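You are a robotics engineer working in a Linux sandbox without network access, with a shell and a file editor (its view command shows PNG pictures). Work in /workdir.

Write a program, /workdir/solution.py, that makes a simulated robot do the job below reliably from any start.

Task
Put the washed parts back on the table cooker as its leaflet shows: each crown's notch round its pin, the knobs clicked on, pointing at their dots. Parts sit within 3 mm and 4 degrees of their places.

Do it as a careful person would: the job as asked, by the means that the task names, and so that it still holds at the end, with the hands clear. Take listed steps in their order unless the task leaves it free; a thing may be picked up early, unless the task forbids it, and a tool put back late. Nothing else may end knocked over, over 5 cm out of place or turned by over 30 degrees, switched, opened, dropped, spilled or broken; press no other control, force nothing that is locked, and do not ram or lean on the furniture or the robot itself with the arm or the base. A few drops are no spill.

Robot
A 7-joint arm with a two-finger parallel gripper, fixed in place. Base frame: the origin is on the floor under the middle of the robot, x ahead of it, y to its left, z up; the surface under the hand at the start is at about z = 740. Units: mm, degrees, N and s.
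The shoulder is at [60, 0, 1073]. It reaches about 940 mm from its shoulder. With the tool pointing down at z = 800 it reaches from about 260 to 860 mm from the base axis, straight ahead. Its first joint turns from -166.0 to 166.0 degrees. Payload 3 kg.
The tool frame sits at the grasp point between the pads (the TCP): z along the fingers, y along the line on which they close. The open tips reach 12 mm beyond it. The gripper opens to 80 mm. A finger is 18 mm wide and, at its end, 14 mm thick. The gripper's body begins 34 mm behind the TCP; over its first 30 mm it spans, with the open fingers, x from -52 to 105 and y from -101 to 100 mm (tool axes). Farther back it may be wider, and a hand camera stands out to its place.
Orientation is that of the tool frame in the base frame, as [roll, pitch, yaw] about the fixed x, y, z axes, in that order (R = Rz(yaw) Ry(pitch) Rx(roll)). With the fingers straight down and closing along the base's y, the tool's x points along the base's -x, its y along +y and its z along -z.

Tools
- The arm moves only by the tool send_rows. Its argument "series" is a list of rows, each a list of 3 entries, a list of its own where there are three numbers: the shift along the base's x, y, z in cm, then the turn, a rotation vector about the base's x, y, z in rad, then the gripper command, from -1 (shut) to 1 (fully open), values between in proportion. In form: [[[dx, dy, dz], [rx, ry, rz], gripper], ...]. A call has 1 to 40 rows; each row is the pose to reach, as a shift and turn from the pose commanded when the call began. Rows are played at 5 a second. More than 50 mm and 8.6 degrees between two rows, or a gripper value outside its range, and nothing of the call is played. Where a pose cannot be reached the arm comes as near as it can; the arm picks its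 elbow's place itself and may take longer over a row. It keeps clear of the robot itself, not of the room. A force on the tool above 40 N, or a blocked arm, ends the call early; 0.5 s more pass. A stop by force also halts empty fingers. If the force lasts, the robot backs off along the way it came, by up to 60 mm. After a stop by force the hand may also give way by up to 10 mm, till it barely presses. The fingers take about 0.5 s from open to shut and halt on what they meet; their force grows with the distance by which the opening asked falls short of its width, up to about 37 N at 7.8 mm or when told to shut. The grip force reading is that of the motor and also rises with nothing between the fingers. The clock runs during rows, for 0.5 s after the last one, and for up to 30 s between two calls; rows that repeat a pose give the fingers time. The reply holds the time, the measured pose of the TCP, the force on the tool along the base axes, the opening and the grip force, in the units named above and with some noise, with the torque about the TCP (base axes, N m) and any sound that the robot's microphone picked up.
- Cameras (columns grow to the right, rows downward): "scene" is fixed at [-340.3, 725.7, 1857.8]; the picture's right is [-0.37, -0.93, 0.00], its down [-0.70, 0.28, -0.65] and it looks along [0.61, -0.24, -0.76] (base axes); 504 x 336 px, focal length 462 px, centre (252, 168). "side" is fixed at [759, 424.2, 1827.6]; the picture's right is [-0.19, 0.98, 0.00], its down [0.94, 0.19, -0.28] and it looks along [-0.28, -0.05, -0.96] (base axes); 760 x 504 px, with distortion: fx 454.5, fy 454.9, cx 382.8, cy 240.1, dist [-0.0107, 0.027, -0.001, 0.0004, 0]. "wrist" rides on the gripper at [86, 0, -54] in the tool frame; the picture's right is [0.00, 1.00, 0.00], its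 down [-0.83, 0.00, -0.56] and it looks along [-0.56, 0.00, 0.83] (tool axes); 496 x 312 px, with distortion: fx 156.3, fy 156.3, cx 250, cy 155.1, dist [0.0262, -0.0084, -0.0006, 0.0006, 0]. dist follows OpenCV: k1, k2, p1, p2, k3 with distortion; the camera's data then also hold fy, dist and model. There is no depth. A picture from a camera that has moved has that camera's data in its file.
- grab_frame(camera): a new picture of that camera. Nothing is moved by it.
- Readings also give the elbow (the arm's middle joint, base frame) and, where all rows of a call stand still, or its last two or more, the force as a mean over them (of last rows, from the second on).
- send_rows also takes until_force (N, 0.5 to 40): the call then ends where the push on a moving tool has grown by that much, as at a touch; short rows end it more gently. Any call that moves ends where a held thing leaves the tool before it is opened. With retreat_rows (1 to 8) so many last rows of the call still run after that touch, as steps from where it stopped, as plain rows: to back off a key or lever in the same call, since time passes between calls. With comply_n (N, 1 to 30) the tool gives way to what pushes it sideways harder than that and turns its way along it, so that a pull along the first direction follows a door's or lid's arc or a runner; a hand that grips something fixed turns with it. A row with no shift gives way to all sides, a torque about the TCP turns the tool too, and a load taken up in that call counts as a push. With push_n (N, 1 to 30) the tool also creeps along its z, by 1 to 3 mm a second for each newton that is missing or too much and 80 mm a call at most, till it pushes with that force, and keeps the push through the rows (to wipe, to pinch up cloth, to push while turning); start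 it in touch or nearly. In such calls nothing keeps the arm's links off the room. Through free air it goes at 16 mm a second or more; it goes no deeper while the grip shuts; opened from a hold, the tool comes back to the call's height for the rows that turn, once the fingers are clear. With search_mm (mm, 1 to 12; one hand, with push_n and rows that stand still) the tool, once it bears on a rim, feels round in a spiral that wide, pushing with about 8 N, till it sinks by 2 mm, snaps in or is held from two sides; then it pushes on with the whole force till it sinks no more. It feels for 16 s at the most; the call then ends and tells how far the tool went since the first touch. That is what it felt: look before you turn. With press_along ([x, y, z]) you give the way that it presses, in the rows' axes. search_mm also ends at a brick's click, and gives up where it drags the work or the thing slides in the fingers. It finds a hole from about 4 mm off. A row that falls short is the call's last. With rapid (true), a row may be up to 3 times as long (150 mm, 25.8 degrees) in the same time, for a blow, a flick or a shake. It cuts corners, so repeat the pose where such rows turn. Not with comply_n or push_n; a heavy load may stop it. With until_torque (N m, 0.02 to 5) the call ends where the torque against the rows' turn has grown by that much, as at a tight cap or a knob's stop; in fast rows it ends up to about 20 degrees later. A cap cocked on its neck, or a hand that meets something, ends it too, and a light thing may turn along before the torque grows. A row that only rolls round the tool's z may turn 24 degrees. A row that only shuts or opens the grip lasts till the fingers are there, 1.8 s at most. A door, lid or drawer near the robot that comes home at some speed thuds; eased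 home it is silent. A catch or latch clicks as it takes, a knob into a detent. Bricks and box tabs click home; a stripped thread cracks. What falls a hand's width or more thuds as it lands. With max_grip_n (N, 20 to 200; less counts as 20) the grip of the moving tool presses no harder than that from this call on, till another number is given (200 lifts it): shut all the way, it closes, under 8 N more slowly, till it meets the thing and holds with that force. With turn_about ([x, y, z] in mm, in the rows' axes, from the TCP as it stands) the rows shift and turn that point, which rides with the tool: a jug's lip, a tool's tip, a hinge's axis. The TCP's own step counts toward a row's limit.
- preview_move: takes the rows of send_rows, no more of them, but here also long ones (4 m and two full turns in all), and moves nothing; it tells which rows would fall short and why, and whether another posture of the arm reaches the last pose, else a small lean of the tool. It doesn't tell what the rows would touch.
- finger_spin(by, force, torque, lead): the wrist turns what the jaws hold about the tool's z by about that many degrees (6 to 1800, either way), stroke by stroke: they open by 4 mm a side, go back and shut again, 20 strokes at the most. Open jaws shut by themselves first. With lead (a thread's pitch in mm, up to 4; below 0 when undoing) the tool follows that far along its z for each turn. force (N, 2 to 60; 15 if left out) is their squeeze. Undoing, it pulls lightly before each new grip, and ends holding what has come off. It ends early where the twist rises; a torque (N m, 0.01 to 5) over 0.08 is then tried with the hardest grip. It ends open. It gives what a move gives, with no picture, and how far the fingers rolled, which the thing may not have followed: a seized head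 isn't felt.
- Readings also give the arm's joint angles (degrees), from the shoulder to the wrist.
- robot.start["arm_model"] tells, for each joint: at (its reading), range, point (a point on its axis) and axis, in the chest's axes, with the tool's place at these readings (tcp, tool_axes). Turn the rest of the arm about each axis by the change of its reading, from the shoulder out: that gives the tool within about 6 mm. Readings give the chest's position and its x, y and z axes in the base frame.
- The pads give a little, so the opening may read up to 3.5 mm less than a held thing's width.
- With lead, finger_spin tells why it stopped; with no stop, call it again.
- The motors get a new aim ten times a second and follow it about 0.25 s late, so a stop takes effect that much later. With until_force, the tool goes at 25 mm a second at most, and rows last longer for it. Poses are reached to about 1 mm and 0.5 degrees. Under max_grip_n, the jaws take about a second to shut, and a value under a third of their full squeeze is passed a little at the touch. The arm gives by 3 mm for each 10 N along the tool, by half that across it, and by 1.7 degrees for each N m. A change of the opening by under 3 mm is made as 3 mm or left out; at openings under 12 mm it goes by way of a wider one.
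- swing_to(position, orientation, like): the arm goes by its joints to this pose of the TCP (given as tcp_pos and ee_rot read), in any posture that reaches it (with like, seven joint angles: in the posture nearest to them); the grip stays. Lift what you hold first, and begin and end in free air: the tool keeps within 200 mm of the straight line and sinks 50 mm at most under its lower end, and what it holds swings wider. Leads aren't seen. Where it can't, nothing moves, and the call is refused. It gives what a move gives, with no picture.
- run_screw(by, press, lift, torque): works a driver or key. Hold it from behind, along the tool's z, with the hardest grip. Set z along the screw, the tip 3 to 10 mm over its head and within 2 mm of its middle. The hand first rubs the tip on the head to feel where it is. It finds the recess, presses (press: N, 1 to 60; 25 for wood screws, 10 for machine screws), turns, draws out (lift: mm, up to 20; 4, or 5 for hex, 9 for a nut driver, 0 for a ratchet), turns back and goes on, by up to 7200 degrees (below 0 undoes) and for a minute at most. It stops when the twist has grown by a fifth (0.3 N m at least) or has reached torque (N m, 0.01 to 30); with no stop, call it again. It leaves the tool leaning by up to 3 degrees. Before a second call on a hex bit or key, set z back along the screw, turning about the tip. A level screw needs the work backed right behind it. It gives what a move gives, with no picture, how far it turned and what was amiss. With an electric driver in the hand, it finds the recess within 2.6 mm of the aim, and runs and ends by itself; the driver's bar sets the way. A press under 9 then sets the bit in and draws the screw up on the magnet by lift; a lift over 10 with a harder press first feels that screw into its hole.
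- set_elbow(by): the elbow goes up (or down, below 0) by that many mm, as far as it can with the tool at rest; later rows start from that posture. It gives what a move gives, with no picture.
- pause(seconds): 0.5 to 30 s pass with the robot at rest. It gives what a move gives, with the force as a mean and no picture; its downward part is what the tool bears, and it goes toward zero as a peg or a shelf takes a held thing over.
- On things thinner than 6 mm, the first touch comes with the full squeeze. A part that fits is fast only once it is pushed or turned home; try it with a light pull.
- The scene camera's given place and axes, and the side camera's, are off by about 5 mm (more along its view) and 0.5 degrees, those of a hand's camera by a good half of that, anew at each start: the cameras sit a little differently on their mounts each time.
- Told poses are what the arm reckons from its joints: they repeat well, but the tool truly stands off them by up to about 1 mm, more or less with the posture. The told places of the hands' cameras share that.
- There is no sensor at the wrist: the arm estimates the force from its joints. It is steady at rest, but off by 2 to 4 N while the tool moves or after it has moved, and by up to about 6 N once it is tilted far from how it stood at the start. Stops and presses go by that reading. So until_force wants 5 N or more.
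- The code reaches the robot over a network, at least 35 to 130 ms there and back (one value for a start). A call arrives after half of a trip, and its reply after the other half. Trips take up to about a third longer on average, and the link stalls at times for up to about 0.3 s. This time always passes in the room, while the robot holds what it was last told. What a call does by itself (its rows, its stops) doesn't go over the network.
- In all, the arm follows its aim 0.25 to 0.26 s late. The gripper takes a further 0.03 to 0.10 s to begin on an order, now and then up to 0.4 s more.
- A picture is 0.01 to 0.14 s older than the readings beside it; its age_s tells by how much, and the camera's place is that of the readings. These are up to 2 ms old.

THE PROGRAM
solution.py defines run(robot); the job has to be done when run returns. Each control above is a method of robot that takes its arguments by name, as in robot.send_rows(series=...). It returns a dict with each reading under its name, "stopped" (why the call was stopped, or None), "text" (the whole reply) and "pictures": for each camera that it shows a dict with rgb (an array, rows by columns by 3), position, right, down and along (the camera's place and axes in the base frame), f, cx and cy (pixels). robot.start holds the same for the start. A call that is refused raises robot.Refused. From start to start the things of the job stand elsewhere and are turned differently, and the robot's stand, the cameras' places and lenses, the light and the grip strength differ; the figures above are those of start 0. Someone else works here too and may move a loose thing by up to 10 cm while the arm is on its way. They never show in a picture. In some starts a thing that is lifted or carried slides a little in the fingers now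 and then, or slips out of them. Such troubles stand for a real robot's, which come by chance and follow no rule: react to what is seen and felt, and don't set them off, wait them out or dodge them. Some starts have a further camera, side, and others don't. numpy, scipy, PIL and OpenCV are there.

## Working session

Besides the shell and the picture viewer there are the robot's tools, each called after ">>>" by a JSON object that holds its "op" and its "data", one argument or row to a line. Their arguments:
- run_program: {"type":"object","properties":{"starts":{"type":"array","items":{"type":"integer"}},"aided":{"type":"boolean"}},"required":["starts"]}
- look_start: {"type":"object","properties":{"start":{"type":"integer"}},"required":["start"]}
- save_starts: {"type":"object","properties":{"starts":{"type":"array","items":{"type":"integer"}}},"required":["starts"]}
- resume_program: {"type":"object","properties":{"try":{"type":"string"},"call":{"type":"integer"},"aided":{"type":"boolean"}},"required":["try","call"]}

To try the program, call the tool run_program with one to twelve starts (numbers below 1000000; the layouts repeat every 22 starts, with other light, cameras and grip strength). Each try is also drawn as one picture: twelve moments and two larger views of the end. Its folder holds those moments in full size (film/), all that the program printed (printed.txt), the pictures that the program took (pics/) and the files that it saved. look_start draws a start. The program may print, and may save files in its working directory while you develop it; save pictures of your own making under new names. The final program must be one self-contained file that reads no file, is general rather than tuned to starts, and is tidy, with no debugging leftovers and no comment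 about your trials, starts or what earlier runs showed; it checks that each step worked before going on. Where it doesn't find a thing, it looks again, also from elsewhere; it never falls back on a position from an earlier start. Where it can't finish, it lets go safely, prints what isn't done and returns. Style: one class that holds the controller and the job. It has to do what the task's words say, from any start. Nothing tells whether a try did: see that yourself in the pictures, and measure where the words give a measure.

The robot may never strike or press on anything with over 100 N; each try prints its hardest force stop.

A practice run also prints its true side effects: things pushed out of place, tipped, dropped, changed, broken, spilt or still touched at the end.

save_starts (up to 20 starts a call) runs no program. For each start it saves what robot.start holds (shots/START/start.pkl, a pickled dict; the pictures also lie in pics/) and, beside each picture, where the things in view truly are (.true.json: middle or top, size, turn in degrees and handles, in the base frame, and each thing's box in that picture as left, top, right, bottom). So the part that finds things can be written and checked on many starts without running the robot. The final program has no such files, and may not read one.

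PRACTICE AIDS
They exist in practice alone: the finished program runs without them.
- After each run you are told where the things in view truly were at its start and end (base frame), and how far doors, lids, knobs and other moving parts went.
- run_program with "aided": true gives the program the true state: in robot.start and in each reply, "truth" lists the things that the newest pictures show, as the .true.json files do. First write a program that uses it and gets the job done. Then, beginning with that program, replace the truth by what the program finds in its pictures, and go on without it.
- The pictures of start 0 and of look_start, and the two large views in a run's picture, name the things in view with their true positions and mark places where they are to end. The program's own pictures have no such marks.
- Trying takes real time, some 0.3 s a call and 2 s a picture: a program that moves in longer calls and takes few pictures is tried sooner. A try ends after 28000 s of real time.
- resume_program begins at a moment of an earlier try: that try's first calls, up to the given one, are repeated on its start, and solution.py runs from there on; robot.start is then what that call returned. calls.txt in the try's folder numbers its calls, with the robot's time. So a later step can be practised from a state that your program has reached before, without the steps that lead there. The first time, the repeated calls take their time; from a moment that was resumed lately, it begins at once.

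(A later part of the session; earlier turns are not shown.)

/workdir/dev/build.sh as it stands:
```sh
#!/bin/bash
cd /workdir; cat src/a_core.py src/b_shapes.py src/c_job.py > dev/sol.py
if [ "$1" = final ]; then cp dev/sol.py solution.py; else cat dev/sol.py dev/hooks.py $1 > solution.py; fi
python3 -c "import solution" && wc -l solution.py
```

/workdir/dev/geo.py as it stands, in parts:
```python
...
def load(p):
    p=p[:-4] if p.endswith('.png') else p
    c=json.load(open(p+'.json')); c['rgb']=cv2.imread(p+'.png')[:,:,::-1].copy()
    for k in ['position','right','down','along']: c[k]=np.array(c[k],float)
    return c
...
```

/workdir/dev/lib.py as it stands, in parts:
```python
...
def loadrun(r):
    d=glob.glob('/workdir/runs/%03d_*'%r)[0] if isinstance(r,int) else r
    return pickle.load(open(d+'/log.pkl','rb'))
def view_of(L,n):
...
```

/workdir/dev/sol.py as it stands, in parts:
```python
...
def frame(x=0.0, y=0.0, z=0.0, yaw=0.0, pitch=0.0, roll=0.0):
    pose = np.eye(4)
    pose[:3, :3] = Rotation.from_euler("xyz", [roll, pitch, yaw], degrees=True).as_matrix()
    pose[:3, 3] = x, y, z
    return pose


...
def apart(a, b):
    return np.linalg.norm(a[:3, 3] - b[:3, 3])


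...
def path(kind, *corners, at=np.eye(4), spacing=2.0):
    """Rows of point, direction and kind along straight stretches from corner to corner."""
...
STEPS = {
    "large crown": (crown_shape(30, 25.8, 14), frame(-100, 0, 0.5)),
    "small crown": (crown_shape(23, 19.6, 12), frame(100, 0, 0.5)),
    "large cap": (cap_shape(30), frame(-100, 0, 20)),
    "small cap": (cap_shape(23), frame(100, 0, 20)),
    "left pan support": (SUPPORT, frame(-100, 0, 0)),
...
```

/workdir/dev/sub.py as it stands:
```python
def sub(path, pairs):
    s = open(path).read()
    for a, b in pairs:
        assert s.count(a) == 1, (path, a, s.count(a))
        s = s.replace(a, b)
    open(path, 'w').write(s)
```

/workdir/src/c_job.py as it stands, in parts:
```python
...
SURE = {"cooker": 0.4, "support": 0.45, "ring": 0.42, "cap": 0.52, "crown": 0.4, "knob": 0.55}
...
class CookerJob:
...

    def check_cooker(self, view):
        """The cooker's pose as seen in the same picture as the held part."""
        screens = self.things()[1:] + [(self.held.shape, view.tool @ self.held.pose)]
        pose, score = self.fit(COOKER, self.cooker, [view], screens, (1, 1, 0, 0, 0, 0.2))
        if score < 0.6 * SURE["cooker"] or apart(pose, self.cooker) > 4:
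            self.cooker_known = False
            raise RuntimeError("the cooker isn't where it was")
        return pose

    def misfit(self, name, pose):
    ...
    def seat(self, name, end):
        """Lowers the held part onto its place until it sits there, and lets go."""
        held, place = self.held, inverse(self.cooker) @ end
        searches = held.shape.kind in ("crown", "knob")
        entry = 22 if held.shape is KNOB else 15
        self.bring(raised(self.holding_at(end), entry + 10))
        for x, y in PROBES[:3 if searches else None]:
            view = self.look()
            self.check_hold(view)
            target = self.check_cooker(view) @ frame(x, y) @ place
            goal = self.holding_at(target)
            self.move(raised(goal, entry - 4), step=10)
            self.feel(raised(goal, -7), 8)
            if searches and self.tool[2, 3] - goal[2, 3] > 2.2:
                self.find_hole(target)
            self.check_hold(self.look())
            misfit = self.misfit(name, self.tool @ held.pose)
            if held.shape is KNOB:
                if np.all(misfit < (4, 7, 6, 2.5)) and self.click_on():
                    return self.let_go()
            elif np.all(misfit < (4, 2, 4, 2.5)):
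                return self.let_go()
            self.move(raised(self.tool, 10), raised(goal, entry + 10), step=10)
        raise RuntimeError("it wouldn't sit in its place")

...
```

>>> {"op": "run_program", "data": {
  "starts": [224,225,226,227,228,229,230,231,232,233,234,235]
}}

```text
start 224: the program ran to its end; ended at 388 s after 203 calls; force stops 0; side effects: none; picture: runs/036_start224/film.png
truly, at the start (base frame, mm): large burner crown middle [201.0, 555.0, 752.0], turned 174.0 degrees; large burner cap middle [491.0, 154.0, 745.0], turned -110.0 degrees; pan support middle [391.0, 667.0, 762.0], turned 47.0 degrees; small burner crown middle [377.0, 280.0, 752.0], turned -43.0 degrees; small burner cap middle [318.0, 546.0, 745.0], turned 62.0 degrees; pan support middle [776.0, 210.0, 762.0], turned -25.0 degrees; coffee pot ring middle [676.0, -3.0, 746.0], turned -34.0 degrees; cooker knob middle [336.0, 330.0, 752.0], turned -59.0 degrees; cooker knob middle [545.0, 88.0, 752.0], turned -145.0 degrees
truly, at the end (base frame, mm): large burner crown middle [482.0, 490.0, 815.0], turned -44.0 degrees; large burner cap middle [482.0, 490.0, 827.0], turned -110.0 degrees; pan support middle [483.0, 489.0, 824.0], turned 45.0 degrees; small burner crown middle [624.0, 348.0, 815.0], turned -45.0 degrees; small burner cap middle [624.0, 348.0, 827.0], turned 62.0 degrees; pan support middle [624.0, 348.0, 824.0], turned -45.0 degrees; coffee pot ring middle [624.0, 347.0, 846.0], turned 15.0 degrees; cooker knob middle [438.0, 367.0, 814.0], turned -45.0 degrees; cooker knob middle [501.0, 303.0, 814.0], turned -45.0 degrees; table cooker middle [542.0, 407.0, 780.0], turned -45.0 degrees; cooker leaflet middle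 [748.0, 624.0, 873.0], turned -45.0 degrees; glass peg middle [164.0, 694.0, 801.0], turned 135.0 degrees; glass peg middle [196.0, 726.0, 801.0], turned 135.0 degrees; divider middle [227.0, 757.0, 800.0], turned -45.0 degrees; glass peg middle [132.0, 663.0, 801.0], turned 135.0 degrees; divider middle [259.0, 789.0, 800.0], turned -45.0 degrees
All parts are in their places.

start 225: the program ran to its end; ended at 384 s after 203 calls; force stops 0; side effects: none; picture: runs/036_start225/film.png
truly, at the start (base frame, mm): large burner crown middle [570.0, 204.0, 752.0], turned -163.0 degrees; large burner cap middle [570.0, -226.0, 745.0], turned -75.0 degrees; pan support middle [791.0, 184.0, 762.0], turned 21.0 degrees; small burner crown middle [576.0, -127.0, 752.0], turned -124.0 degrees; small burner cap middle [560.0, 33.0, 745.0], turned 10.0 degrees; pan support middle [741.0, -449.0, 762.0], turned -171.0 degrees; coffee pot ring middle [575.0, -425.0, 746.0], turned 12.0 degrees; cooker knob middle [575.0, -55.0, 752.0], turned -112.0 degrees; cooker knob middle [543.0, -308.0, 752.0], turned -43.0 degrees; drain stopper middle [572.0, 330.0, 752.0], turned 90.0 degrees; glass peg middle [662.0, 325.0, 801.0], turned 90.0 degrees; peg tip middle [572.0, 420.0, 750.0], turned 90.0 degrees; glass peg middle [707.0, 325.0, 801.0], turned 90.0 degrees; peg tip middle [628.0, 420.0, 750.0], turned 90.0 degrees
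truly, at the end (base frame, mm): large burner crown middle [787.0, -45.0, 815.0], turned -90.0 degrees; large burner cap middle [787.0, -45.0, 827.0], turned -76.0 degrees; pan support middle [788.0, -45.0, 824.0], turned 0.0 degrees; small burner crown middle [787.0, -245.0, 815.0], turned -90.0 degrees; small burner cap middle [787.0, -244.0, 827.0], turned 10.0 degrees; pan support middle [787.0, -246.0, 824.0], turned -180.0 degrees; coffee pot ring middle [788.0, -245.0, 846.0], turned -30.0 degrees; cooker knob middle [669.0, -100.0, 814.0], turned -90.0 degrees; cooker knob middle [669.0, -190.0, 814.0], turned -90.0 degrees; table cooker middle [771.0, -145.0, 780.0], turned -90.0 degrees; cooker leaflet middle [1041.0, -78.0, 873.0], turned -88.0 degrees; glass peg middle [707.0, 325.0, 801.0], turned 90.0 degrees; glass peg middle [752.0, 325.0, 801.0], turned 90.0 degrees; glass peg middle [662.0, 325.0, 801.0], turned 90.0 degrees; divider middle [796.0, 325.0, 800.0], turned -90.0 degrees; divider middle [841.0, 325.0, 800.0], turned -90.0 degrees
All parts are in their places.

start 226: the program ran to its end; ended at 432 s after 219 calls; force stops 0; side effects: none; picture: runs/036_start226/film.png
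truly, at the start (base frame, mm): large burner crown middle [214.0, 544.0, 752.0], turned 50.0 degrees; large burner cap middle [477.0, 250.0, 745.0], turned -10.0 degrees; pan support middle [388.0, 710.0, 762.0], turned -102.0 degrees; small burner crown middle [357.0, 393.0, 752.0], turned -68.0 degrees; small burner cap middle [241.0, 456.0, 745.0], turned 102.0 degrees; pan support middle [824.0, 225.0, 762.0], turned -85.0 degrees; coffee pot ring middle [690.0, 94.0, 746.0], turned -159.0 degrees; cooker knob middle [308.0, 517.0, 752.0], turned -155.0 degrees; cooker knob middle [577.0, 128.0, 752.0], turned -67.0 degrees; table cooker middle [577.0, 443.0, 780.0], turned -45.0 degrees
truly, at the end (base frame, mm): large burner crown middle [517.0, 524.0, 815.0], turned -44.0 degrees; large burner cap middle [517.0, 524.0, 827.0], turned -10.0 degrees; pan support middle [518.0, 524.0, 824.0], turned -135.0 degrees; small burner crown middle [660.0, 383.0, 815.0], turned -45.0 degrees; small burner cap middle [660.0, 383.0, 827.0], turned 102.0 degrees; pan support middle [659.0, 383.0, 824.0], turned -45.0 degrees; coffee pot ring middle [659.0, 383.0, 846.0], turned -165.0 degrees; cooker knob middle [473.0, 402.0, 814.0], turned -45.0 degrees; cooker knob middle [537.0, 339.0, 814.0], turned -45.0 degrees; table cooker middle [577.0, 443.0, 780.0], turned -45.0 degrees; cooker leaflet middle [849.0, 555.0, 873.0], turned -38.0 degrees; glass peg middle [199.0, 730.0, 801.0], turned 135.0 degrees; glass peg middle [231.0, 762.0, 801.0], turned 135.0 degrees; glass peg middle [168.0, 698.0, 801.0], turned 135.0 degrees; divider middle [262.0, 792.0, 800.0], turned -45.0 degrees; divider middle [294.0, 824.0, 800.0], turned -45.0 degrees
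All parts are in their places.

start 227: the program ran to its end; ended at 449 s after 226 calls; force stops 0; side effects: none; picture: runs/036_start227/film.png
truly, at the start (base frame, mm): large burner crown middle [304.0, 369.0, 752.0], turned 64.0 degrees; large burner cap middle [542.0, 109.0, 745.0], turned 90.0 degrees; pan support middle [462.0, 563.0, 762.0], turned 25.0 degrees; small burner crown middle [471.0, 177.0, 752.0], turned -97.0 degrees; small burner cap middle [372.0, 283.0, 745.0], turned -46.0 degrees; pan support middle [910.0, 125.0, 762.0], turned -29.0 degrees; coffee pot ring middle [739.0, 11.0, 746.0], turned 132.0 degrees; cooker knob middle [431.0, 257.0, 752.0], turned -138.0 degrees; cooker knob middle [617.0, 25.0, 752.0], turned -157.0 degrees; table cooker middle [648.0, 301.0, 780.0], turned -45.0 degrees
truly, at the end (base frame, mm): large burner crown middle [589.0, 383.0, 815.0], turned -45.0 degrees; large burner cap middle [589.0, 383.0, 827.0], turned 89.0 degrees; pan support middle [589.0, 383.0, 824.0], turned 45.0 degrees; small burner crown middle [730.0, 241.0, 815.0], turned -46.0 degrees; small burner cap middle [731.0, 241.0, 827.0], turned -46.0 degrees; pan support middle [730.0, 242.0, 824.0], turned -45.0 degrees; coffee pot ring middle [731.0, 242.0, 846.0], turned -165.0 degrees; cooker knob middle [544.0, 261.0, 814.0], turned -45.0 degrees; cooker knob middle [607.0, 197.0, 814.0], turned -45.0 degrees; table cooker middle [648.0, 301.0, 780.0], turned -45.0 degrees; cooker leaflet middle [911.0, 436.0, 873.0], turned -47.0 degrees; glass peg middle [270.0, 588.0, 801.0], turned 135.0 degrees; glass peg middle [302.0, 620.0, 801.0], turned 135.0 degrees; glass peg middle [238.0, 556.0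, 801.0], turned 135.0 degrees; divider middle [333.0, 651.0, 800.0], turned -45.0 degrees; divider middle [365.0, 683.0, 800.0], turned -45.0 degrees
All parts are in their places.

start 228: the program ran to its end; ended at 422 s after 213 calls; force stops 0; side effects: none; picture: runs/036_start228/film.png
truly, at the start (base frame, mm): large burner crown middle [284.0, 612.0, 752.0], turned 20.0 degrees; large burner cap middle [549.0, 260.0, 745.0], turned 146.0 degrees; pan support middle [416.0, 717.0, 762.0], turned -138.0 degrees; small burner crown middle [457.0, 319.0, 752.0], turned -148.0 degrees; small burner cap middle [306.0, 423.0, 745.0], turned -81.0 degrees; pan support middle [872.0, 295.0, 762.0], turned -9.0 degrees; coffee pot ring middle [723.0, 183.0, 746.0], turned -48.0 degrees; cooker knob middle [377.0, 464.0, 752.0], turned 157.0 degrees; cooker knob middle [598.0, 144.0, 752.0], turned -5.0 degrees; table cooker middle [612.0, 478.0, 780.0], turned -45.0 degrees
truly, at the end (base frame, mm): large burner crown middle [553.0, 560.0, 815.0], turned -45.0 degrees; large burner cap middle [553.0, 561.0, 827.0], turned 146.0 degrees; pan support middle [553.0, 560.0, 824.0], turned -135.0 degrees; small burner crown middle [695.0, 419.0, 815.0], turned -45.0 degrees; small burner cap middle [695.0, 418.0, 827.0], turned -80.0 degrees; pan support middle [695.0, 419.0, 824.0], turned -45.0 degrees; coffee pot ring middle [694.0, 418.0, 846.0], turned -106.0 degrees; cooker knob middle [508.0, 438.0, 814.0], turned -45.0 degrees; cooker knob middle [572.0, 374.0, 814.0], turned -45.0 degrees; table cooker middle [612.0, 478.0, 780.0], turned -45.0 degrees; cooker leaflet middle [832.0, 675.0, 873.0], turned -40.0 degrees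; glass peg middle [235.0, 765.0, 801.0], turned 135.0 degrees; glass peg middle [267.0, 797.0, 801.0], turned 135.0 degrees; glass peg middle [203.0, 733.0, 801.0], turned 135.0 degrees; divider middle [298.0, 828.0, 800.0], turned -45.0 degrees; divider middle [329.0, 860.0, 800.0], turned -45.0 degrees
All parts are in their places.

start 229: the program ran to its end; ended at 468 s after 234 calls; force stops 0; side effects: none; picture: runs/036_start229/film.png
truly, at the start (base frame, mm): large burner crown middle [347.0, 523.0, 752.0], turned 154.0 degrees; large burner cap middle [521.0, 199.0, 745.0], turned -66.0 degrees; pan support middle [427.0, 652.0, 762.0], turned -37.0 degrees; small burner crown middle [482.0, 273.0, 752.0], turned 39.0 degrees; small burner cap middle [302.0, 386.0, 745.0], turned 84.0 degrees; pan support middle [825.0, 194.0, 762.0], turned 53.0 degrees; coffee pot ring middle [709.0, 81.0, 746.0], turned -21.0 degrees; cooker knob middle [413.0, 352.0, 752.0], turned 37.0 degrees; cooker knob middle [574.0, 142.0, 752.0], turned -35.0 degrees
truly, at the end (base frame, mm): large burner crown middle [553.0, 490.0, 815.0], turned -45.0 degrees; large burner cap middle [553.0, 490.0, 827.0], turned -66.0 degrees; pan support middle [553.0, 489.0, 824.0], turned -45.0 degrees; small burner crown middle [694.0, 348.0, 815.0], turned -45.0 degrees; small burner cap middle [694.0, 347.0, 827.0], turned 84.0 degrees; pan support middle [694.0, 348.0, 824.0], turned 45.0 degrees; coffee pot ring middle [694.0, 348.0, 846.0], turned -45.0 degrees; cooker knob middle [508.0, 367.0, 814.0], turned -45.0 degrees; cooker knob middle [572.0, 303.0, 814.0], turned -45.0 degrees; table cooker middle [612.0, 407.0, 780.0], turned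 -45.0 degrees; cooker leaflet middle [820.0, 569.0, 873.0], turned -49.0 degrees; glass peg middle [235.0, 694.0, 801.0], turned 135.0 degrees; glass peg middle [267.0, 726.0, 801.0], turned 135.0 degrees; glass peg middle [203.0, 663.0, 801.0], turned 135.0 degrees; divider middle [298.0, 757.0, 800.0], turned -45.0 degrees; divider middle [329.0, 789.0, 800.0], turned -45.0 degrees
All parts are in their places.

start 230: the program ran to its end; ended at 400 s after 219 calls; force stops 0; side effects: none; picture: runs/036_start230/film.png
truly, at the start (base frame, mm): large burner crown middle [232.0, 526.0, 752.0], turned -69.0 degrees; large burner cap middle [535.0, 198.0, 745.0], turned 101.0 degrees; pan support middle [457.0, 693.0, 762.0], turned 146.0 degrees; small burner crown middle [481.0, 279.0, 752.0], turned -120.0 degrees; small burner cap middle [302.0, 422.0, 745.0], turned -59.0 degrees; pan support middle [865.0, 247.0, 762.0], turned 134.0 degrees; coffee pot ring middle [710.0, 101.0, 746.0], turned -143.0 degrees; cooker knob middle [404.0, 318.0, 752.0], turned -37.0 degrees; cooker knob middle [615.0, 155.0, 752.0], turned 8.0 degrees; table cooker middle [612.0, 407.0, 780.0], turned -45.0 degrees; glass peg middle [203.0, 663.0, 801.0], turned 135.0 degrees; glass peg middle [235.0, 694.0, 801.0], turned 135.0 degrees
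truly, at the end (base frame, mm): large burner crown middle [554.0, 489.0, 815.0], turned -45.0 degrees; large burner cap middle [554.0, 489.0, 827.0], turned 101.0 degrees; pan support middle [553.0, 489.0, 824.0], turned 135.0 degrees; small burner crown middle [695.0, 348.0, 815.0], turned -45.0 degrees; small burner cap middle [695.0, 348.0, 827.0], turned -58.0 degrees; pan support middle [695.0, 347.0, 824.0], turned 135.0 degrees; coffee pot ring middle [695.0, 346.0, 846.0], turned -165.0 degrees; cooker knob middle [508.0, 367.0, 814.0], turned -45.0 degrees; cooker knob middle [572.0, 303.0, 814.0], turned -45.0 degrees; table cooker middle [612.0, 407.0, 780.0], turned -45.0 degrees; cooker leaflet middle [871.0, 515.0, 873.0], turned -46.0 degrees; glass peg middle [235.0, 694.0, 801.0], turned 135.0 degrees; glass peg middle [267.0, 726.0, 801.0], turned 135.0 degrees; glass peg middle [203.0, 663.0, 801.0], turned 135.0 degrees; divider middle [298.0, 757.0, 800.0], turned -45.0 degrees; divider middle [329.0, 789.0, 800.0], turned -45.0 degrees
All parts are in their places.

start 231: the program ran to its end; ended at 393 s after 202 calls; force stops 0; side effects: none; picture: runs/036_start231/film.png
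truly, at the start (base frame, mm): large burner crown middle [244.0, 429.0, 752.0], turned 30.0 degrees; large burner cap middle [433.0, 249.0, 745.0], turned 135.0 degrees; pan support middle [304.0, 617.0, 762.0], turned -38.0 degrees; small burner crown middle [371.0, 305.0, 752.0], turned 133.0 degrees; small burner cap middle [161.0, 553.0, 745.0], turned -119.0 degrees; pan support middle [800.0, 211.0, 762.0], turned 136.0 degrees; coffee pot ring middle [682.0, 77.0, 746.0], turned 52.0 degrees; cooker knob middle [300.0, 330.0, 752.0], turned -73.0 degrees; cooker knob middle [534.0, 114.0, 752.0], turned 26.0 degrees; table cooker middle [542.0, 407.0, 780.0], turned -45.0 degrees; cooker leaflet middle [734.0, 585.0, 873.0], turned -42.0 degrees
truly, at the end (base frame, mm): large burner crown middle [482.0, 490.0, 815.0], turned -45.0 degrees; large burner cap middle [482.0, 490.0, 827.0], turned 135.0 degrees; pan support middle [482.0, 489.0, 824.0], turned -45.0 degrees; small burner crown middle [624.0, 348.0, 815.0], turned -45.0 degrees; small burner cap middle [624.0, 348.0, 827.0], turned -119.0 degrees; pan support middle [625.0, 348.0, 824.0], turned 135.0 degrees; coffee pot ring middle [624.0, 348.0, 846.0], turned 15.0 degrees; cooker knob middle [438.0, 367.0, 814.0], turned -45.0 degrees; cooker knob middle [501.0, 303.0, 814.0], turned -45.0 degrees; table cooker middle [542.0, 407.0, 780.0], turned -45.0 degrees; cooker leaflet middle [734.0, 585.0, 873.0], turned -42.0 degrees; glass peg middle [164.0, 694.0, 801.0], turned 135.0 degrees; glass peg middle [196.0, 726.0, 801.0], turned 135.0 degrees; glass peg middle [132.0, 663.0, 801.0], turned 135.0 degrees; divider middle [227.0, 757.0, 800.0], turned -45.0 degrees; divider middle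 [259.0, 789.0, 800.0], turned -45.0 degrees
All parts are in their places.

start 232: the program ran to its end; ended at 436 s after 219 calls; force stops 0; side effects: none; picture: runs/036_start232/film.png
truly, at the start (base frame, mm): large burner crown middle [254.0, 640.0, 752.0], turned 48.0 degrees; large burner cap middle [525.0, 236.0, 745.0], turned -49.0 degrees; pan support middle [400.0, 704.0, 762.0], turned 20.0 degrees; small burner crown middle [444.0, 307.0, 752.0], turned -56.0 degrees; small burner cap middle [280.0, 449.0, 745.0], turned 172.0 degrees; pan support middle [788.0, 224.0, 762.0], turned -52.0 degrees; coffee pot ring middle [703.0, 91.0, 746.0], turned 126.0 degrees; cooker knob middle [313.0, 518.0, 752.0], turned -70.0 degrees; cooker knob middle [648.0, 167.0, 752.0], turned -47.0 degrees; glass peg middle [168.0, 698.0, 801.0], turned 135.0 degrees; drain stopper middle [100.0, 638.0, 752.0], turned 135.0 degrees; glass peg middle [199.0, 730.0, 801.0], turned 135.0 degrees
truly, at the end (base frame, mm): large burner crown middle [517.0, 525.0, 815.0], turned -45.0 degrees; large burner cap middle [518.0, 525.0, 827.0], turned -49.0 degrees; pan support middle [518.0, 524.0, 824.0], turned 45.0 degrees; small burner crown middle [659.0, 383.0, 815.0], turned -46.0 degrees; small burner cap middle [659.0, 383.0, 827.0], turned 172.0 degrees; pan support middle [659.0, 384.0, 824.0], turned -45.0 degrees; coffee pot ring middle [660.0, 383.0, 846.0], turned -165.0 degrees; cooker knob middle [473.0, 402.0, 814.0], turned -44.0 degrees; cooker knob middle [537.0, 339.0, 814.0], turned -44.0 degrees; table cooker middle [577.0, 443.0, 780.0], turned -45.0 degrees; cooker leaflet middle [871.0, 568.0, 873.0], turned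 -44.0 degrees; glass peg middle [199.0, 730.0, 801.0], turned 135.0 degrees; glass peg middle [231.0, 762.0, 801.0], turned 135.0 degrees; glass peg middle [168.0, 698.0, 801.0], turned 135.0 degrees; divider middle [262.0, 792.0, 800.0], turned -45.0 degrees; divider middle [294.0, 824.0, 800.0], turned -45.0 degrees
All parts are in their places.

start 233: the program ran to its end; ended at 526 s after 258 calls; force stops 0; side effects: none; picture: runs/036_start233/film.png
truly, at the start (base frame, mm): large burner crown middle [203.0, 553.0, 752.0], turned 24.0 degrees; large burner cap middle [349.0, 151.0, 745.0], turned 145.0 degrees; pan support middle [327.0, 728.0, 762.0], turned -142.0 degrees; small burner crown middle [283.0, 258.0, 752.0], turned -74.0 degrees; small burner cap middle [146.0, 360.0, 745.0], turned -84.0 degrees; pan support middle [706.0, 221.0, 762.0], turned 47.0 degrees; coffee pot ring middle [538.0, 24.0, 746.0], turned 10.0 degrees; cooker knob middle [225.0, 322.0, 752.0], turned -73.0 degrees; cooker knob middle [455.0, 108.0, 752.0], turned -76.0 degrees; glass peg middle [26.0, 627.0, 801.0], turned 135.0 degrees; drain stopper middle [-41.0, 567.0, 752.0], turned 135.0 degrees; glass peg middle [58.0, 659.0, 801.0], turned 135.0 degrees; glass peg middle [90.0, 691.0, 801.0], turned 135.0 degrees; peg tip middle [-105.0, 631.0, 750.0], turned 135.0 degrees; peg tip middle [-65.0, 670.0, 750.0], turned 135.0 degrees; divider middle [121.0, 722.0, 800.0], turned -45.0 degrees
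truly, at the end (base frame, mm): large burner crown middle [376.0, 454.0, 815.0], turned -45.0 degrees; large burner cap middle [376.0, 454.0, 827.0], turned 145.0 degrees; pan support middle [376.0, 454.0, 824.0], turned -135.0 degrees; small burner crown middle [517.0, 313.0, 815.0], turned -46.0 degrees; small burner cap middle [517.0, 313.0, 827.0], turned -84.0 degrees; pan support middle [517.0, 312.0, 824.0], turned 45.0 degrees; coffee pot ring middle [518.0, 312.0, 846.0], turned 75.0 degrees; cooker knob middle [332.0, 332.0, 814.0], turned -45.0 degrees; cooker knob middle [395.0, 268.0, 814.0], turned -45.0 degrees; table cooker middle [436.0, 372.0, 780.0], turned -45.0 degrees; cooker leaflet middle [618.0, 566.0, 873.0], turned -49.0 degrees; glass peg middle [58.0, 659.0, 801.0], turned 135.0 degrees; glass peg middle [90.0, 691.0, 801.0], turned 135.0 degrees; glass peg middle [26.0, 627.0, 801.0], turned 135.0 degrees; divider middle [121.0, 722.0, 800.0], turned -45.0 degrees; divider middle [153.0, 754.0, 800.0], turned -45.0 degrees
small crown: it isn't where it was
All parts are in their places.

start 234: the program ran to its end; ended at 438 s after 231 calls; force stops 0; side effects: none; picture: runs/036_start234/film.png
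truly, at the start (base frame, mm): large burner crown middle [140.0, 545.0, 752.0], turned -152.0 degrees; large burner cap middle [448.0, 264.0, 745.0], turned 136.0 degrees; pan support middle [395.0, 771.0, 762.0], turned 42.0 degrees; small burner crown middle [418.0, 342.0, 752.0], turned -40.0 degrees; small burner cap middle [280.0, 453.0, 745.0], turned -20.0 degrees; pan support middle [800.0, 302.0, 762.0], turned -31.0 degrees; coffee pot ring middle [662.0, 172.0, 746.0], turned -21.0 degrees; cooker knob middle [365.0, 381.0, 752.0], turned 18.0 degrees; cooker knob middle [545.0, 206.0, 752.0], turned -45.0 degrees
truly, at the end (base frame, mm): large burner crown middle [482.0, 560.0, 815.0], turned -45.0 degrees; large burner cap middle [482.0, 560.0, 827.0], turned 137.0 degrees; pan support middle [482.0, 561.0, 824.0], turned 45.0 degrees; small burner crown middle [623.0, 418.0, 815.0], turned -45.0 degrees; small burner cap middle [623.0, 419.0, 827.0], turned -20.0 degrees; pan support middle [624.0, 419.0, 824.0], turned -45.0 degrees; coffee pot ring middle [624.0, 418.0, 846.0], turned -45.0 degrees; cooker knob middle [438.0, 438.0, 814.0], turned -45.0 degrees; cooker knob middle [501.0, 374.0, 814.0], turned -45.0 degrees; table cooker middle [542.0, 478.0, 780.0], turned -45.0 degrees; cooker leaflet middle [758.0, 625.0, 873.0], turned -45.0 degrees; glass peg middle [164.0, 765.0, 801.0], turned 135.0 degrees; glass peg middle [196.0, 797.0, 801.0], turned 135.0 degrees; glass peg middle [132.0, 733.0, 801.0], turned 135.0 degrees; divider middle [227.0, 828.0, 800.0], turned -45.0 degrees; divider middle [259.0, 860.0, 800.0], turned -45.0 degrees
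right knob: it isn't where it was
All parts are in their places.

start 235: the program ran to its end; ended at 455 s after 233 calls; force stops 0; side effects: none; picture: runs/036_start235/film.png
truly, at the start (base frame, mm): large burner crown middle [147.0, 517.0, 752.0], turned 122.0 degrees; large burner cap middle [452.0, 153.0, 745.0], turned -171.0 degrees; pan support middle [408.0, 728.0, 762.0], turned 52.0 degrees; small burner crown middle [358.0, 233.0, 752.0], turned -76.0 degrees; small burner cap middle [198.0, 404.0, 745.0], turned 129.0 degrees; pan support middle [758.0, 195.0, 762.0], turned -42.0 degrees; coffee pot ring middle [618.0, 79.0, 746.0], turned -43.0 degrees; cooker knob middle [243.0, 447.0, 752.0], turned 59.0 degrees; cooker knob middle [521.0, 36.0, 752.0], turned -42.0 degrees; table cooker middle [506.0, 372.0, 780.0], turned -45.0 degrees
truly, at the end (base frame, mm): large burner crown middle [447.0, 454.0, 815.0], turned -45.0 degrees; large burner cap middle [447.0, 454.0, 827.0], turned -170.0 degrees; pan support middle [448.0, 453.0, 824.0], turned 45.0 degrees; small burner crown middle [588.0, 312.0, 815.0], turned -45.0 degrees; small burner cap middle [589.0, 312.0, 827.0], turned 129.0 degrees; pan support middle [589.0, 312.0, 824.0], turned -45.0 degrees; coffee pot ring middle [589.0, 313.0, 846.0], turned 15.0 degrees; cooker knob middle [402.0, 332.0, 814.0], turned -45.0 degrees; cooker knob middle [466.0, 268.0, 814.0], turned -45.0 degrees; table cooker middle [506.0, 372.0, 780.0], turned -45.0 degrees; cooker leaflet middle [766.0, 503.0, 873.0], turned -46.0 degrees; glass peg middle [129.0, 659.0, 801.0], turned 135.0 degrees; glass peg middle [161.0, 691.0, 801.0], turned 135.0 degrees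; glass peg middle [97.0, 627.0, 801.0], turned 135.0 degrees; divider middle [191.0, 722.0, 800.0], turned -45.0 degrees; divider middle [223.0, 754.0, 800.0], turned -45.0 degrees
small crown: it isn't where it was
All parts are in their places.
```

```bash
cd /workdir; awk '/== right pan/,/== left knob/' runs/036_start230/trace.txt | cut -c1-170; echo; for r in runs/03[126]_*; do echo -n "${r: -3} "; awk '/== right pan/,/== left knob/' $r/trace.txt | grep -E 'fit sits' | awk 'NR%2==1' | sed -E 's/.*fit sits ([a-z]+) \[[^]]*\] \[ *([^ ]+) +([^ ]+).*/\1 \2 \3/' | tr '\n' ';'; echo; done
```

```text
  233 == right pan support cpu 28
  237   examine support 73 [48] [866.4 246.4 741.3] 43.4  0.87
  237  located [866.4 246.4 763. ] yaw 43 tilt 0 []
  237   misfit [198.5 -62.    0.    1.5]
  237  plan 3.3 head 43 -> 45 lean 10 10 z 45 w 6 strain 2.2 0.0 stoop 0.0 0.0 out 0.4 clear [13. 24. 25. 12.]  cpu 30
  244   fit pick support [49] [-0.2  0.1  0.  -0.  -0.  -0. ] 0.86
  250   grip 0 5.8 32.8
  250   fit pick support [50] [ 0.3  0.1  0.  -0.   0.  -0.1] 0.75
  254   fit check_hold support [51] [-0.2  0.2  0.6 -0.2 -0.2  0. ] 0.76
  254   fit check_cooker cooker [51] [-0.1  0.6  0.  -0.  -0.   0. ] 0.58
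  258   play 8 8 z 849.0 want 841.7 gap 5.8   in row 7: TOUCH
  258   fit check_hold support [52] [ 0.8 -0.8  0.7 -1.4 -1.4 -0. ] 0.64
  258   misfit [1.5 0.2 0.  0. ]
  265   fit sits support [53, 54] [ 0.5  0.6  0.   0.  -0.   0.3] 0.74
  265   fit sits support [53, 54] [-0.  -0.   0.3  0.1  0.1 -0. ] 0.75
  265   misfit [0.8 0.  0.  0.3]
  265 == coffee pot ring cpu 32
  269   examine ring 50 [55] [710.8 100.2 741.3] 36.5  0.67
  269  located [710.8 100.2 747.3] yaw 36 tilt 0 []
  269   misfit [ 246.6 -100.     0.    21.6]
  269  plan 0.1 head 112 -> 90 lean 0 0 z 14 w 27 strain 0.0 0.0 stoop 0.0 0.0 out 0.0 clear [16. 12. 25. 10.]  cpu 33
  278   fit pick ring [56] [-0.1  0.4 -0.  -0.  -0.   0.3] 0.72
  283   grip 0 28.0 32.7
  283   fit pick ring [57] [-0.3  0.6  0.  -0.  -0.  -0.5] 0.71
  287   fit check_hold ring [58] [-0.  -0.   0.1  0.1 -0.1 -0.2] 0.73
  287   fit check_cooker cooker [58] [ 0.5 -0.4 -0.   0.  -0.  -0.3] 0.44
  291   play 8 8 z 855.6 want 848.4 gap 28.0   in row 7: TOUCH
  291   fit check_hold ring [59] [-0.  -0.   0.1  0.  -0.   0.1] 0.71
  291   misfit [1.1 0.2 0.  0.2]
  298   fit sits ring [60, 61] [ 1.1 -0.7  0.  -0.  -0.  -0.2] 0.66
  298   fit sits ring [60, 61] [ 0.  -0.1  0.1 -0.2 -0.1 -0.1] 0.67
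  298   misfit [1.4 0.  0.  0.2]
  298 == left knob cpu 35

200 support 0.6 0.3;ring 0.6 -0.4;
201 support -0.3 0.9;ring -0. 1.4;
202 support 0. -0.4;ring 0.6 -1.9;
203 support 0.6 0.5;ring 0.7 -0.6;
204 support 0.4 0.6;ring -0.1 0.1;
205 support 0.3 0.5;ring 0.3 0.8;
206 support 0.9 1.1;ring 0.6 0.1;
207 support -0.5 0.3;ring 0.5 0.3;
208 support 0.7 0.1;ring -0.2 0.5;
209 support 0.2 0.7;ring -0.3 -0.1;
210 support -0.1 0.9;ring -0.1 0.8;
211 support -0.3 0.2;ring 0.9 0.3;
212 support -0.1 0.4;ring 0.2 0.1;
213 support 0.2 -0.2;ring 0.9 -0.5;
214 support 0.1 0.6;ring 0. 0.3;
215 support -0.5 0.8;ring 0.5 0.1;
216 support 0.3 1.3;ring 0.3 0.2;
217 support 0.8 1.5;ring -0.2 0.3;
218 support -0.1 0.6;ring -0. -0.2;
219 support -0.4 -0.2;ring -0.2 0.9;
220 support 1.1 0.3;ring 0.3 0.5;
221 support 0.7 0.8;ring 0.1 0.5;
222 support 0. 1.;ring 0.3 1.3;
223 support 0.2 0.7;ring -0. 0.6;
224 support 0.5 1.5;ring 0.3 0.2;
225 support 0.9 -0.3;ring 0.2 1.;
226 support -0.1 0.2;ring -0.5 0.2;
227 support 0. 0.7;ring 0.7 0.9;
228 support 0.5 0.5;ring 0.3 -0.4;
229 support -0.3 0.3;ring 0.4 -0.1;
230 support 0.5 0.6;ring 1.1 -0.7;
231 support 0.6 1.2;ring 0.7 0.7;
232 support 0.2 0.5;ring 0.4 0.9;
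233 support -0.4 -0.6;ring 0.4 -0.;
234 support 0.4 0.3;ring -0.1 0.3;
235 support 0.2 0.7;ring -0.1 1.;
```

```bash
cd /workdir; cat > /tmp/c.py <<'EOF'
import pickle,glob,sys,numpy as np
sys.path.insert(0,'dev')
from sol import *
np.set_printoptions(precision=1,suppress=True,linewidth=200)
for r in sorted(glob.glob('runs/03[126]_*')):
    L=pickle.load(open(r+'/log.pkl','rb'));o=[]
    for f in L['fits']:
        if f['by']=='check_cooker':
            c=L['log'][f['views'][0]];pl=STEPS[c['name']][1]
            o.append('%.1f(%.2f)'%(apart(f['pose']@pl,c['cooker']@pl),f['score']))
    print(r[-3:],' '.join(o).replace('(0.','(.'))
EOF
python3 /tmp/c.py
```

```text
200 0.4(.63) 0.2(.67) 0.4(.65) 0.6(.60) 0.2(.65) 0.5(.50) 1.1(.36) 0.2(.47) 0.5(.42)
201 1.3(.71) 1.5(.68) 0.9(.58) 0.9(.59) 0.8(.60) 0.8(.50) 0.7(.51) 0.9(.47) 1.7(.73)
202 0.1(.52) 0.1(.60) 0.1(.68) 0.2(.47) 1.6(.54) 0.8(.43) 2.1(.34) 0.7(.42) 0.5(.36)
203 0.6(.79) 0.7(.71) 0.4(.76) 0.2(.67) 0.1(.72) 0.2(.63) 0.4(.52) 0.4(.55) 0.3(.61)
204 0.5(.65) 0.2(.66) 0.4(.63) 0.1(.65) 0.7(.65) 0.2(.53) 0.2(.57) 0.5(.80) 0.2(.46)
205 0.4(.73) 0.3(.75) 0.6(.66) 0.3(.56) 0.3(.70) 0.3(.64) 0.3(.49) 0.8(.54) 0.6(.53)
206 0.5(.81) 0.1(.80) 0.5(.69) 0.5(.62) 0.3(.76) 0.4(.64) 0.1(.54) 0.2(.69) 0.0(.57)
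207 0.5(.78) 0.5(.76) 0.5(.68) 0.3(.69) 0.1(.67) 0.4(.59) 0.2(.66) 0.1(.80) 0.2(.55)
208 0.5(.76) 0.2(.79) 0.1(.76) 0.3(.66) 0.4(.75) 0.2(.65) 0.2(.67) 0.1(.60) 0.3(.54)
209 0.7(.83) 0.8(.68) 1.1(.65) 0.8(.55) 0.4(.71) 0.9(.54) 0.6(.46) 0.8(.53) 0.9(.46)
210 0.4(.63) 0.7(.71) 0.2(.60) 0.5(.65) 0.4(.73) 0.3(.60) 0.4(.55) 0.4(.55) 0.4(.50)
211 0.8(.74) 0.1(.69) 0.7(.67) 0.0(.66) 0.9(.65) 0.3(.59) 0.1(.61) 0.6(.63) 0.5(.52)
212 0.4(.61) 0.7(.68) 0.2(.59) 0.6(.54) 0.3(.60) 0.2(.50) 0.7(.36) 0.1(.44) 0.0(.35)
213 0.3(.68) 0.8(.73) 0.2(.70) 0.6(.60) 0.1(.61) 0.5(.56) 0.4(.48) 0.2(.62) 0.4(.53)
214 0.5(.81) 0.3(.70) 0.4(.62) 0.4(.59) 0.3(.69) 0.1(.52) 0.4(.49) 0.2(.59) 0.4(.41)
215 0.7(.71) 0.3(.66) 1.4(.66) 0.3(.61) 1.8(.68) 0.4(.35) 1.0(.46) 1.8(.53) 1.4(.51)
216 1.1(.75) 0.4(.88) 1.1(.69) 0.3(.65) 0.6(.67) 1.0(.39) 0.2(.48) 1.6(.52) 0.7(.47)
217 0.4(.81) 0.2(.68) 0.2(.63) 0.2(.64) 0.4(.70) 1.5(.35) 0.1(.54) 0.4(.53) 0.4(.49)
218 0.5(.69) 0.5(.74) 0.5(.62) 0.4(.60) 0.4(.75) 0.2(.61) 0.3(.55) 0.2(.53) 0.4(.48)
219 0.7(.83) 0.2(.62) 0.3(.59) 0.2(.59) 0.8(.51) 0.3(.49) 0.4(.44) 0.8(.72) 0.8(.70)
220 0.3(.82) 0.6(.65) 0.3(.68) 0.1(.52) 0.4(.73) 0.2(.55) 0.1(.59) 0.2(.82) 0.2(.78)
221 0.2(.69) 0.4(.83) 0.6(.64) 0.4(.60) 0.2(.66) 0.5(.59) 0.2(.65) 0.5(.59) 0.3(.54)
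222 0.8(.75) 0.4(.74) 0.9(.71) 0.3(.64) 0.5(.75) 0.4(.53) 0.5(.59) 0.4(.59) 0.2(.48)
223 1.0(.76) 0.9(.82) 0.9(.71) 0.6(.66) 0.8(.71) 0.6(.58) 0.6(.48) 0.8(.87) 0.6(.83)
224 0.7(.65) 1.0(.67) 1.3(.70) 1.1(.55) 1.1(.64) 1.2(.57) 0.0(.39) 1.3(.53) 1.1(.47)
225 0.5(.77) 0.4(.69) 0.7(.70) 0.6(.62) 0.4(.73) 0.3(.56) 0.4(.66) 0.4(.56) 0.2(.53)
226 0.1(.64) 0.5(.65) 0.1(.60) 0.2(.51) 0.1(.70) 0.7(.59) 0.2(.45) 0.1(.73) 0.6(.44)
227 0.2(.60) 0.4(.63) 0.5(.63) 0.3(.57) 0.8(.56) 0.9(.60) 0.5(.43) 0.1(.54) 0.2(.41)
228 0.5(.76) 0.6(.77) 0.6(.68) 0.7(.59) 0.3(.70) 0.3(.66) 0.2(.51) 1.0(.57) 0.7(.45)
229 0.6(.72) 0.3(.78) 0.3(.62) 0.2(.63) 0.1(.70) 0.3(.61) 0.8(.41) 0.5(.80) 0.3(.50)
230 0.4(.78) 0.2(.72) 0.1(.61) 0.2(.62) 0.3(.69) 0.6(.58) 1.1(.44) 0.6(.53) 0.3(.44)
231 0.2(.82) 0.5(.71) 0.5(.68) 0.3(.60) 0.5(.71) 0.4(.65) 0.2(.62) 0.2(.64) 0.2(.59)
232 0.1(.73) 0.2(.64) 0.3(.66) 0.1(.53) 0.2(.73) 0.3(.58) 0.3(.49) 0.4(.59) 0.4(.44)
233 0.4(.77) 0.4(.68) 0.2(.61) 0.8(.58) 0.5(.58) 0.0(.46) 0.0(.38) 0.4(.66) 0.7(.36)
234 0.2(.68) 0.3(.65) 0.3(.65) 0.3(.59) 0.3(.64) 0.7(.56) 0.4(.44) 0.4(.52) 0.3(.47)
235 0.4(.72) 0.6(.60) 0.7(.70) 0.4(.62) 0.6(.64) 0.3(.65) 0.3(.38) 0.4(.67) 0.3(.51)
```

```bash
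cd /workdir; cat > /tmp/t3.py <<'EOF'
import sys;sys.path.insert(0,'dev')
from sub import sub
sub('src/c_job.py', [
('''    def check_cooker(self, view):
        """The cooker's pose as seen in the same picture as the held part."""
''','''    def check_cooker(self, view, place):
        """The cooker's pose as seen in the same picture as the held part; a slight shift of it is followed."""
'''),
('''        if score < 0.6 * SURE["cooker"] or apart(pose, self.cooker) > 4:
            self.cooker_known = False
            raise RuntimeError("the cooker isn't where it was")
        return pose
''','''        moved = apart(pose @ place, self.cooker @ place)
        if score < 0.6 * SURE["cooker"] or moved > 4:
            self.cooker_known = False
            raise RuntimeError("the cooker isn't where it was")
        if moved > 1.8:
            self.cooker = pose
        return pose
'''),
('self.check_cooker(view) @ frame(x, y) @ place','self.check_cooker(view, place) @ frame(x, y) @ place'),
])
EOF
python3 /tmp/t3.py; cat > dev/x_lost.py <<'EOF'

class X(Dev):
    once=set()
    def check_cooker(s,view,place):
        if s.name in('coffee pot ring','right knob','small cap') and s.name not in s.once:
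            s.once.add(s.name);s.cooker_known=False;raise RuntimeError('cooker lost on purpose')
        return super().check_cooker(view,place)
EOF
dev/build.sh dev/x_lost.py
```

```text
1500 solution.py
```

>>> {"op": "run_program", "data": {
  "starts": [202,212,233],
  "aided": true
}}

```text
start 202: the program ran to its end; ended at 632 s after 303 calls; force stops 0; side effects: none; picture: runs/037_start202/film.png
truly, at the start (base frame, mm): large burner crown middle [201.0, 555.0, 752.0], turned 174.0 degrees; large burner cap middle [491.0, 154.0, 745.0], turned -110.0 degrees; pan support middle [391.0, 667.0, 762.0], turned 47.0 degrees; small burner crown middle [377.0, 280.0, 752.0], turned -43.0 degrees; small burner cap middle [318.0, 546.0, 745.0], turned 62.0 degrees; pan support middle [776.0, 210.0, 762.0], turned -25.0 degrees; coffee pot ring middle [676.0, -3.0, 746.0], turned -34.0 degrees; cooker knob middle [336.0, 330.0, 752.0], turned -59.0 degrees; cooker knob middle [545.0, 88.0, 752.0], turned -145.0 degrees
truly, at the end (base frame, mm): large burner crown middle [483.0, 490.0, 815.0], turned -45.0 degrees; large burner cap middle [483.0, 490.0, 827.0], turned -110.0 degrees; pan support middle [483.0, 489.0, 824.0], turned 45.0 degrees; small burner crown middle [624.0, 348.0, 815.0], turned -45.0 degrees; small burner cap middle [624.0, 348.0, 827.0], turned 62.0 degrees; pan support middle [624.0, 346.0, 824.0], turned -45.0 degrees; coffee pot ring middle [625.0, 345.0, 846.0], turned 14.0 degrees; cooker knob middle [438.0, 367.0, 814.0], turned -46.0 degrees; cooker knob middle [501.0, 303.0, 814.0], turned -44.0 degrees; table cooker middle [542.0, 407.0, 780.0], turned -45.0 degrees; cooker leaflet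 middle [748.0, 624.0, 873.0], turned -45.0 degrees; glass peg middle [164.0, 694.0, 801.0], turned 135.0 degrees; glass peg middle [196.0, 726.0, 801.0], turned 135.0 degrees; glass peg middle [132.0, 663.0, 801.0], turned 135.0 degrees; divider middle [227.0, 757.0, 800.0], turned -45.0 degrees; divider middle [259.0, 789.0, 800.0], turned -45.0 degrees
small cap: cooker lost on purpose
coffee pot ring: cooker lost on purpose
right knob: cooker lost on purpose
Not done: left pan support, coffee pot ring, right knob

start 212: the program ran to its end; ended at 680 s after 343 calls; force stops 0; side effects: none; picture: runs/037_start212/film.png
truly, at the start (base frame, mm): large burner crown middle [140.0, 545.0, 752.0], turned -152.0 degrees; large burner cap middle [448.0, 264.0, 745.0], turned 136.0 degrees; pan support middle [395.0, 771.0, 762.0], turned 42.0 degrees; small burner crown middle [418.0, 342.0, 752.0], turned -40.0 degrees; small burner cap middle [280.0, 453.0, 745.0], turned -20.0 degrees; pan support middle [800.0, 302.0, 762.0], turned -31.0 degrees; coffee pot ring middle [662.0, 172.0, 746.0], turned -21.0 degrees; cooker knob middle [365.0, 381.0, 752.0], turned 18.0 degrees; cooker knob middle [545.0, 206.0, 752.0], turned -45.0 degrees; glass peg middle [132.0, 733.0, 801.0], turned 135.0 degrees; glass peg middle [164.0, 765.0, 801.0], turned 135.0 degrees; drain stopper middle [65.0, 673.0, 752.0], turned 135.0 degrees; glass peg middle [196.0, 797.0, 801.0], turned 135.0 degrees; divider middle [227.0, 828.0, 800.0], turned -45.0 degrees; peg block middle [196.0, 797.0, 753.0], turned -45.0 degrees; table cooker middle [542.0, 478.0, 780.0], turned -45.0 degrees
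truly, at the end (base frame, mm): large burner crown middle [483.0, 560.0, 815.0], turned -45.0 degrees; large burner cap middle [482.0, 560.0, 827.0], turned 136.0 degrees; pan support middle [483.0, 560.0, 824.0], turned 45.0 degrees; small burner crown middle [623.0, 418.0, 815.0], turned -45.0 degrees; small burner cap middle [624.0, 418.0, 827.0], turned -19.0 degrees; pan support middle [623.0, 418.0, 824.0], turned -45.0 degrees; coffee pot ring middle [623.0, 417.0, 846.0], turned -46.0 degrees; cooker knob middle [438.0, 438.0, 814.0], turned -46.0 degrees; cooker knob middle [545.0, 207.0, 752.0], turned -46.0 degrees
small cap: cooker lost on purpose
coffee pot ring: cooker lost on purpose
right knob: cooker lost on purpose
right knob: the arm didn't arrive (out of reach)
right knob: the arm didn't arrive (out of reach)
right knob: the arm didn't arrive (out of reach)
right knob: the arm didn't arrive (out of reach)
right knob: the arm didn't arrive (out of reach)
right knob: the arm didn't arrive (out of reach)
right knob: the arm didn't arrive (out of reach)
Not done: right knob

start 233: the program ran to its end; ended at 921 s after 433 calls; force stops 0; side effects: none; picture: runs/037_start233/film.png
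truly, at the start (base frame, mm): large burner crown middle [203.0, 553.0, 752.0], turned 24.0 degrees; large burner cap middle [349.0, 151.0, 745.0], turned 145.0 degrees; pan support middle [327.0, 728.0, 762.0], turned -142.0 degrees; small burner crown middle [283.0, 258.0, 752.0], turned -74.0 degrees; small burner cap middle [146.0, 360.0, 745.0], turned -84.0 degrees; pan support middle [706.0, 221.0, 762.0], turned 47.0 degrees; coffee pot ring middle [538.0, 24.0, 746.0], turned 10.0 degrees; cooker knob middle [225.0, 322.0, 752.0], turned -73.0 degrees; cooker knob middle [455.0, 108.0, 752.0], turned -76.0 degrees; glass peg middle [26.0, 627.0, 801.0], turned 135.0 degrees; drain stopper middle [-41.0, 567.0, 752.0], turned 135.0 degrees; glass peg middle [58.0, 659.0, 801.0], turned 135.0 degrees; glass peg middle [90.0, 691.0, 801.0], turned 135.0 degrees; peg tip middle [-105.0, 631.0, 750.0], turned 135.0 degrees; peg tip middle [-65.0, 670.0, 750.0], turned 135.0 degrees; divider middle [121.0, 722.0, 800.0], turned -45.0 degrees
truly, at the end (base frame, mm): large burner crown middle [376.0, 454.0, 815.0], turned -45.0 degrees; large burner cap middle [376.0, 453.0, 827.0], turned 145.0 degrees; pan support middle [376.0, 453.0, 824.0], turned -135.0 degrees; small burner crown middle [518.0, 313.0, 815.0], turned -45.0 degrees; small burner cap middle [518.0, 312.0, 827.0], turned -85.0 degrees; pan support middle [517.0, 312.0, 824.0], turned 45.0 degrees; coffee pot ring middle [518.0, 312.0, 846.0], turned 73.0 degrees; cooker knob middle [332.0, 332.0, 814.0], turned -45.0 degrees; cooker knob middle [395.0, 268.0, 814.0], turned -46.0 degrees; table cooker middle [436.0, 372.0, 780.0], turned -45.0 degrees; cooker leaflet middle [618.0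, 566.0, 873.0], turned -49.0 degrees; glass peg middle [58.0, 659.0, 801.0], turned 135.0 degrees; glass peg middle [90.0, 691.0, 801.0], turned 135.0 degrees; divider middle [121.0, 722.0, 800.0], turned -45.0 degrees; glass peg middle [26.0, 627.0, 801.0], turned 135.0 degrees; divider middle [153.0, 754.0, 800.0], turned -45.0 degrees
small crown: it isn't where it was
small crown: the hand didn't get down to it
small cap: cooker lost on purpose
coffee pot ring: cooker lost on purpose
right knob: cooker lost on purpose
right knob: the arm didn't arrive (out of reach)
Not done: large cap
```

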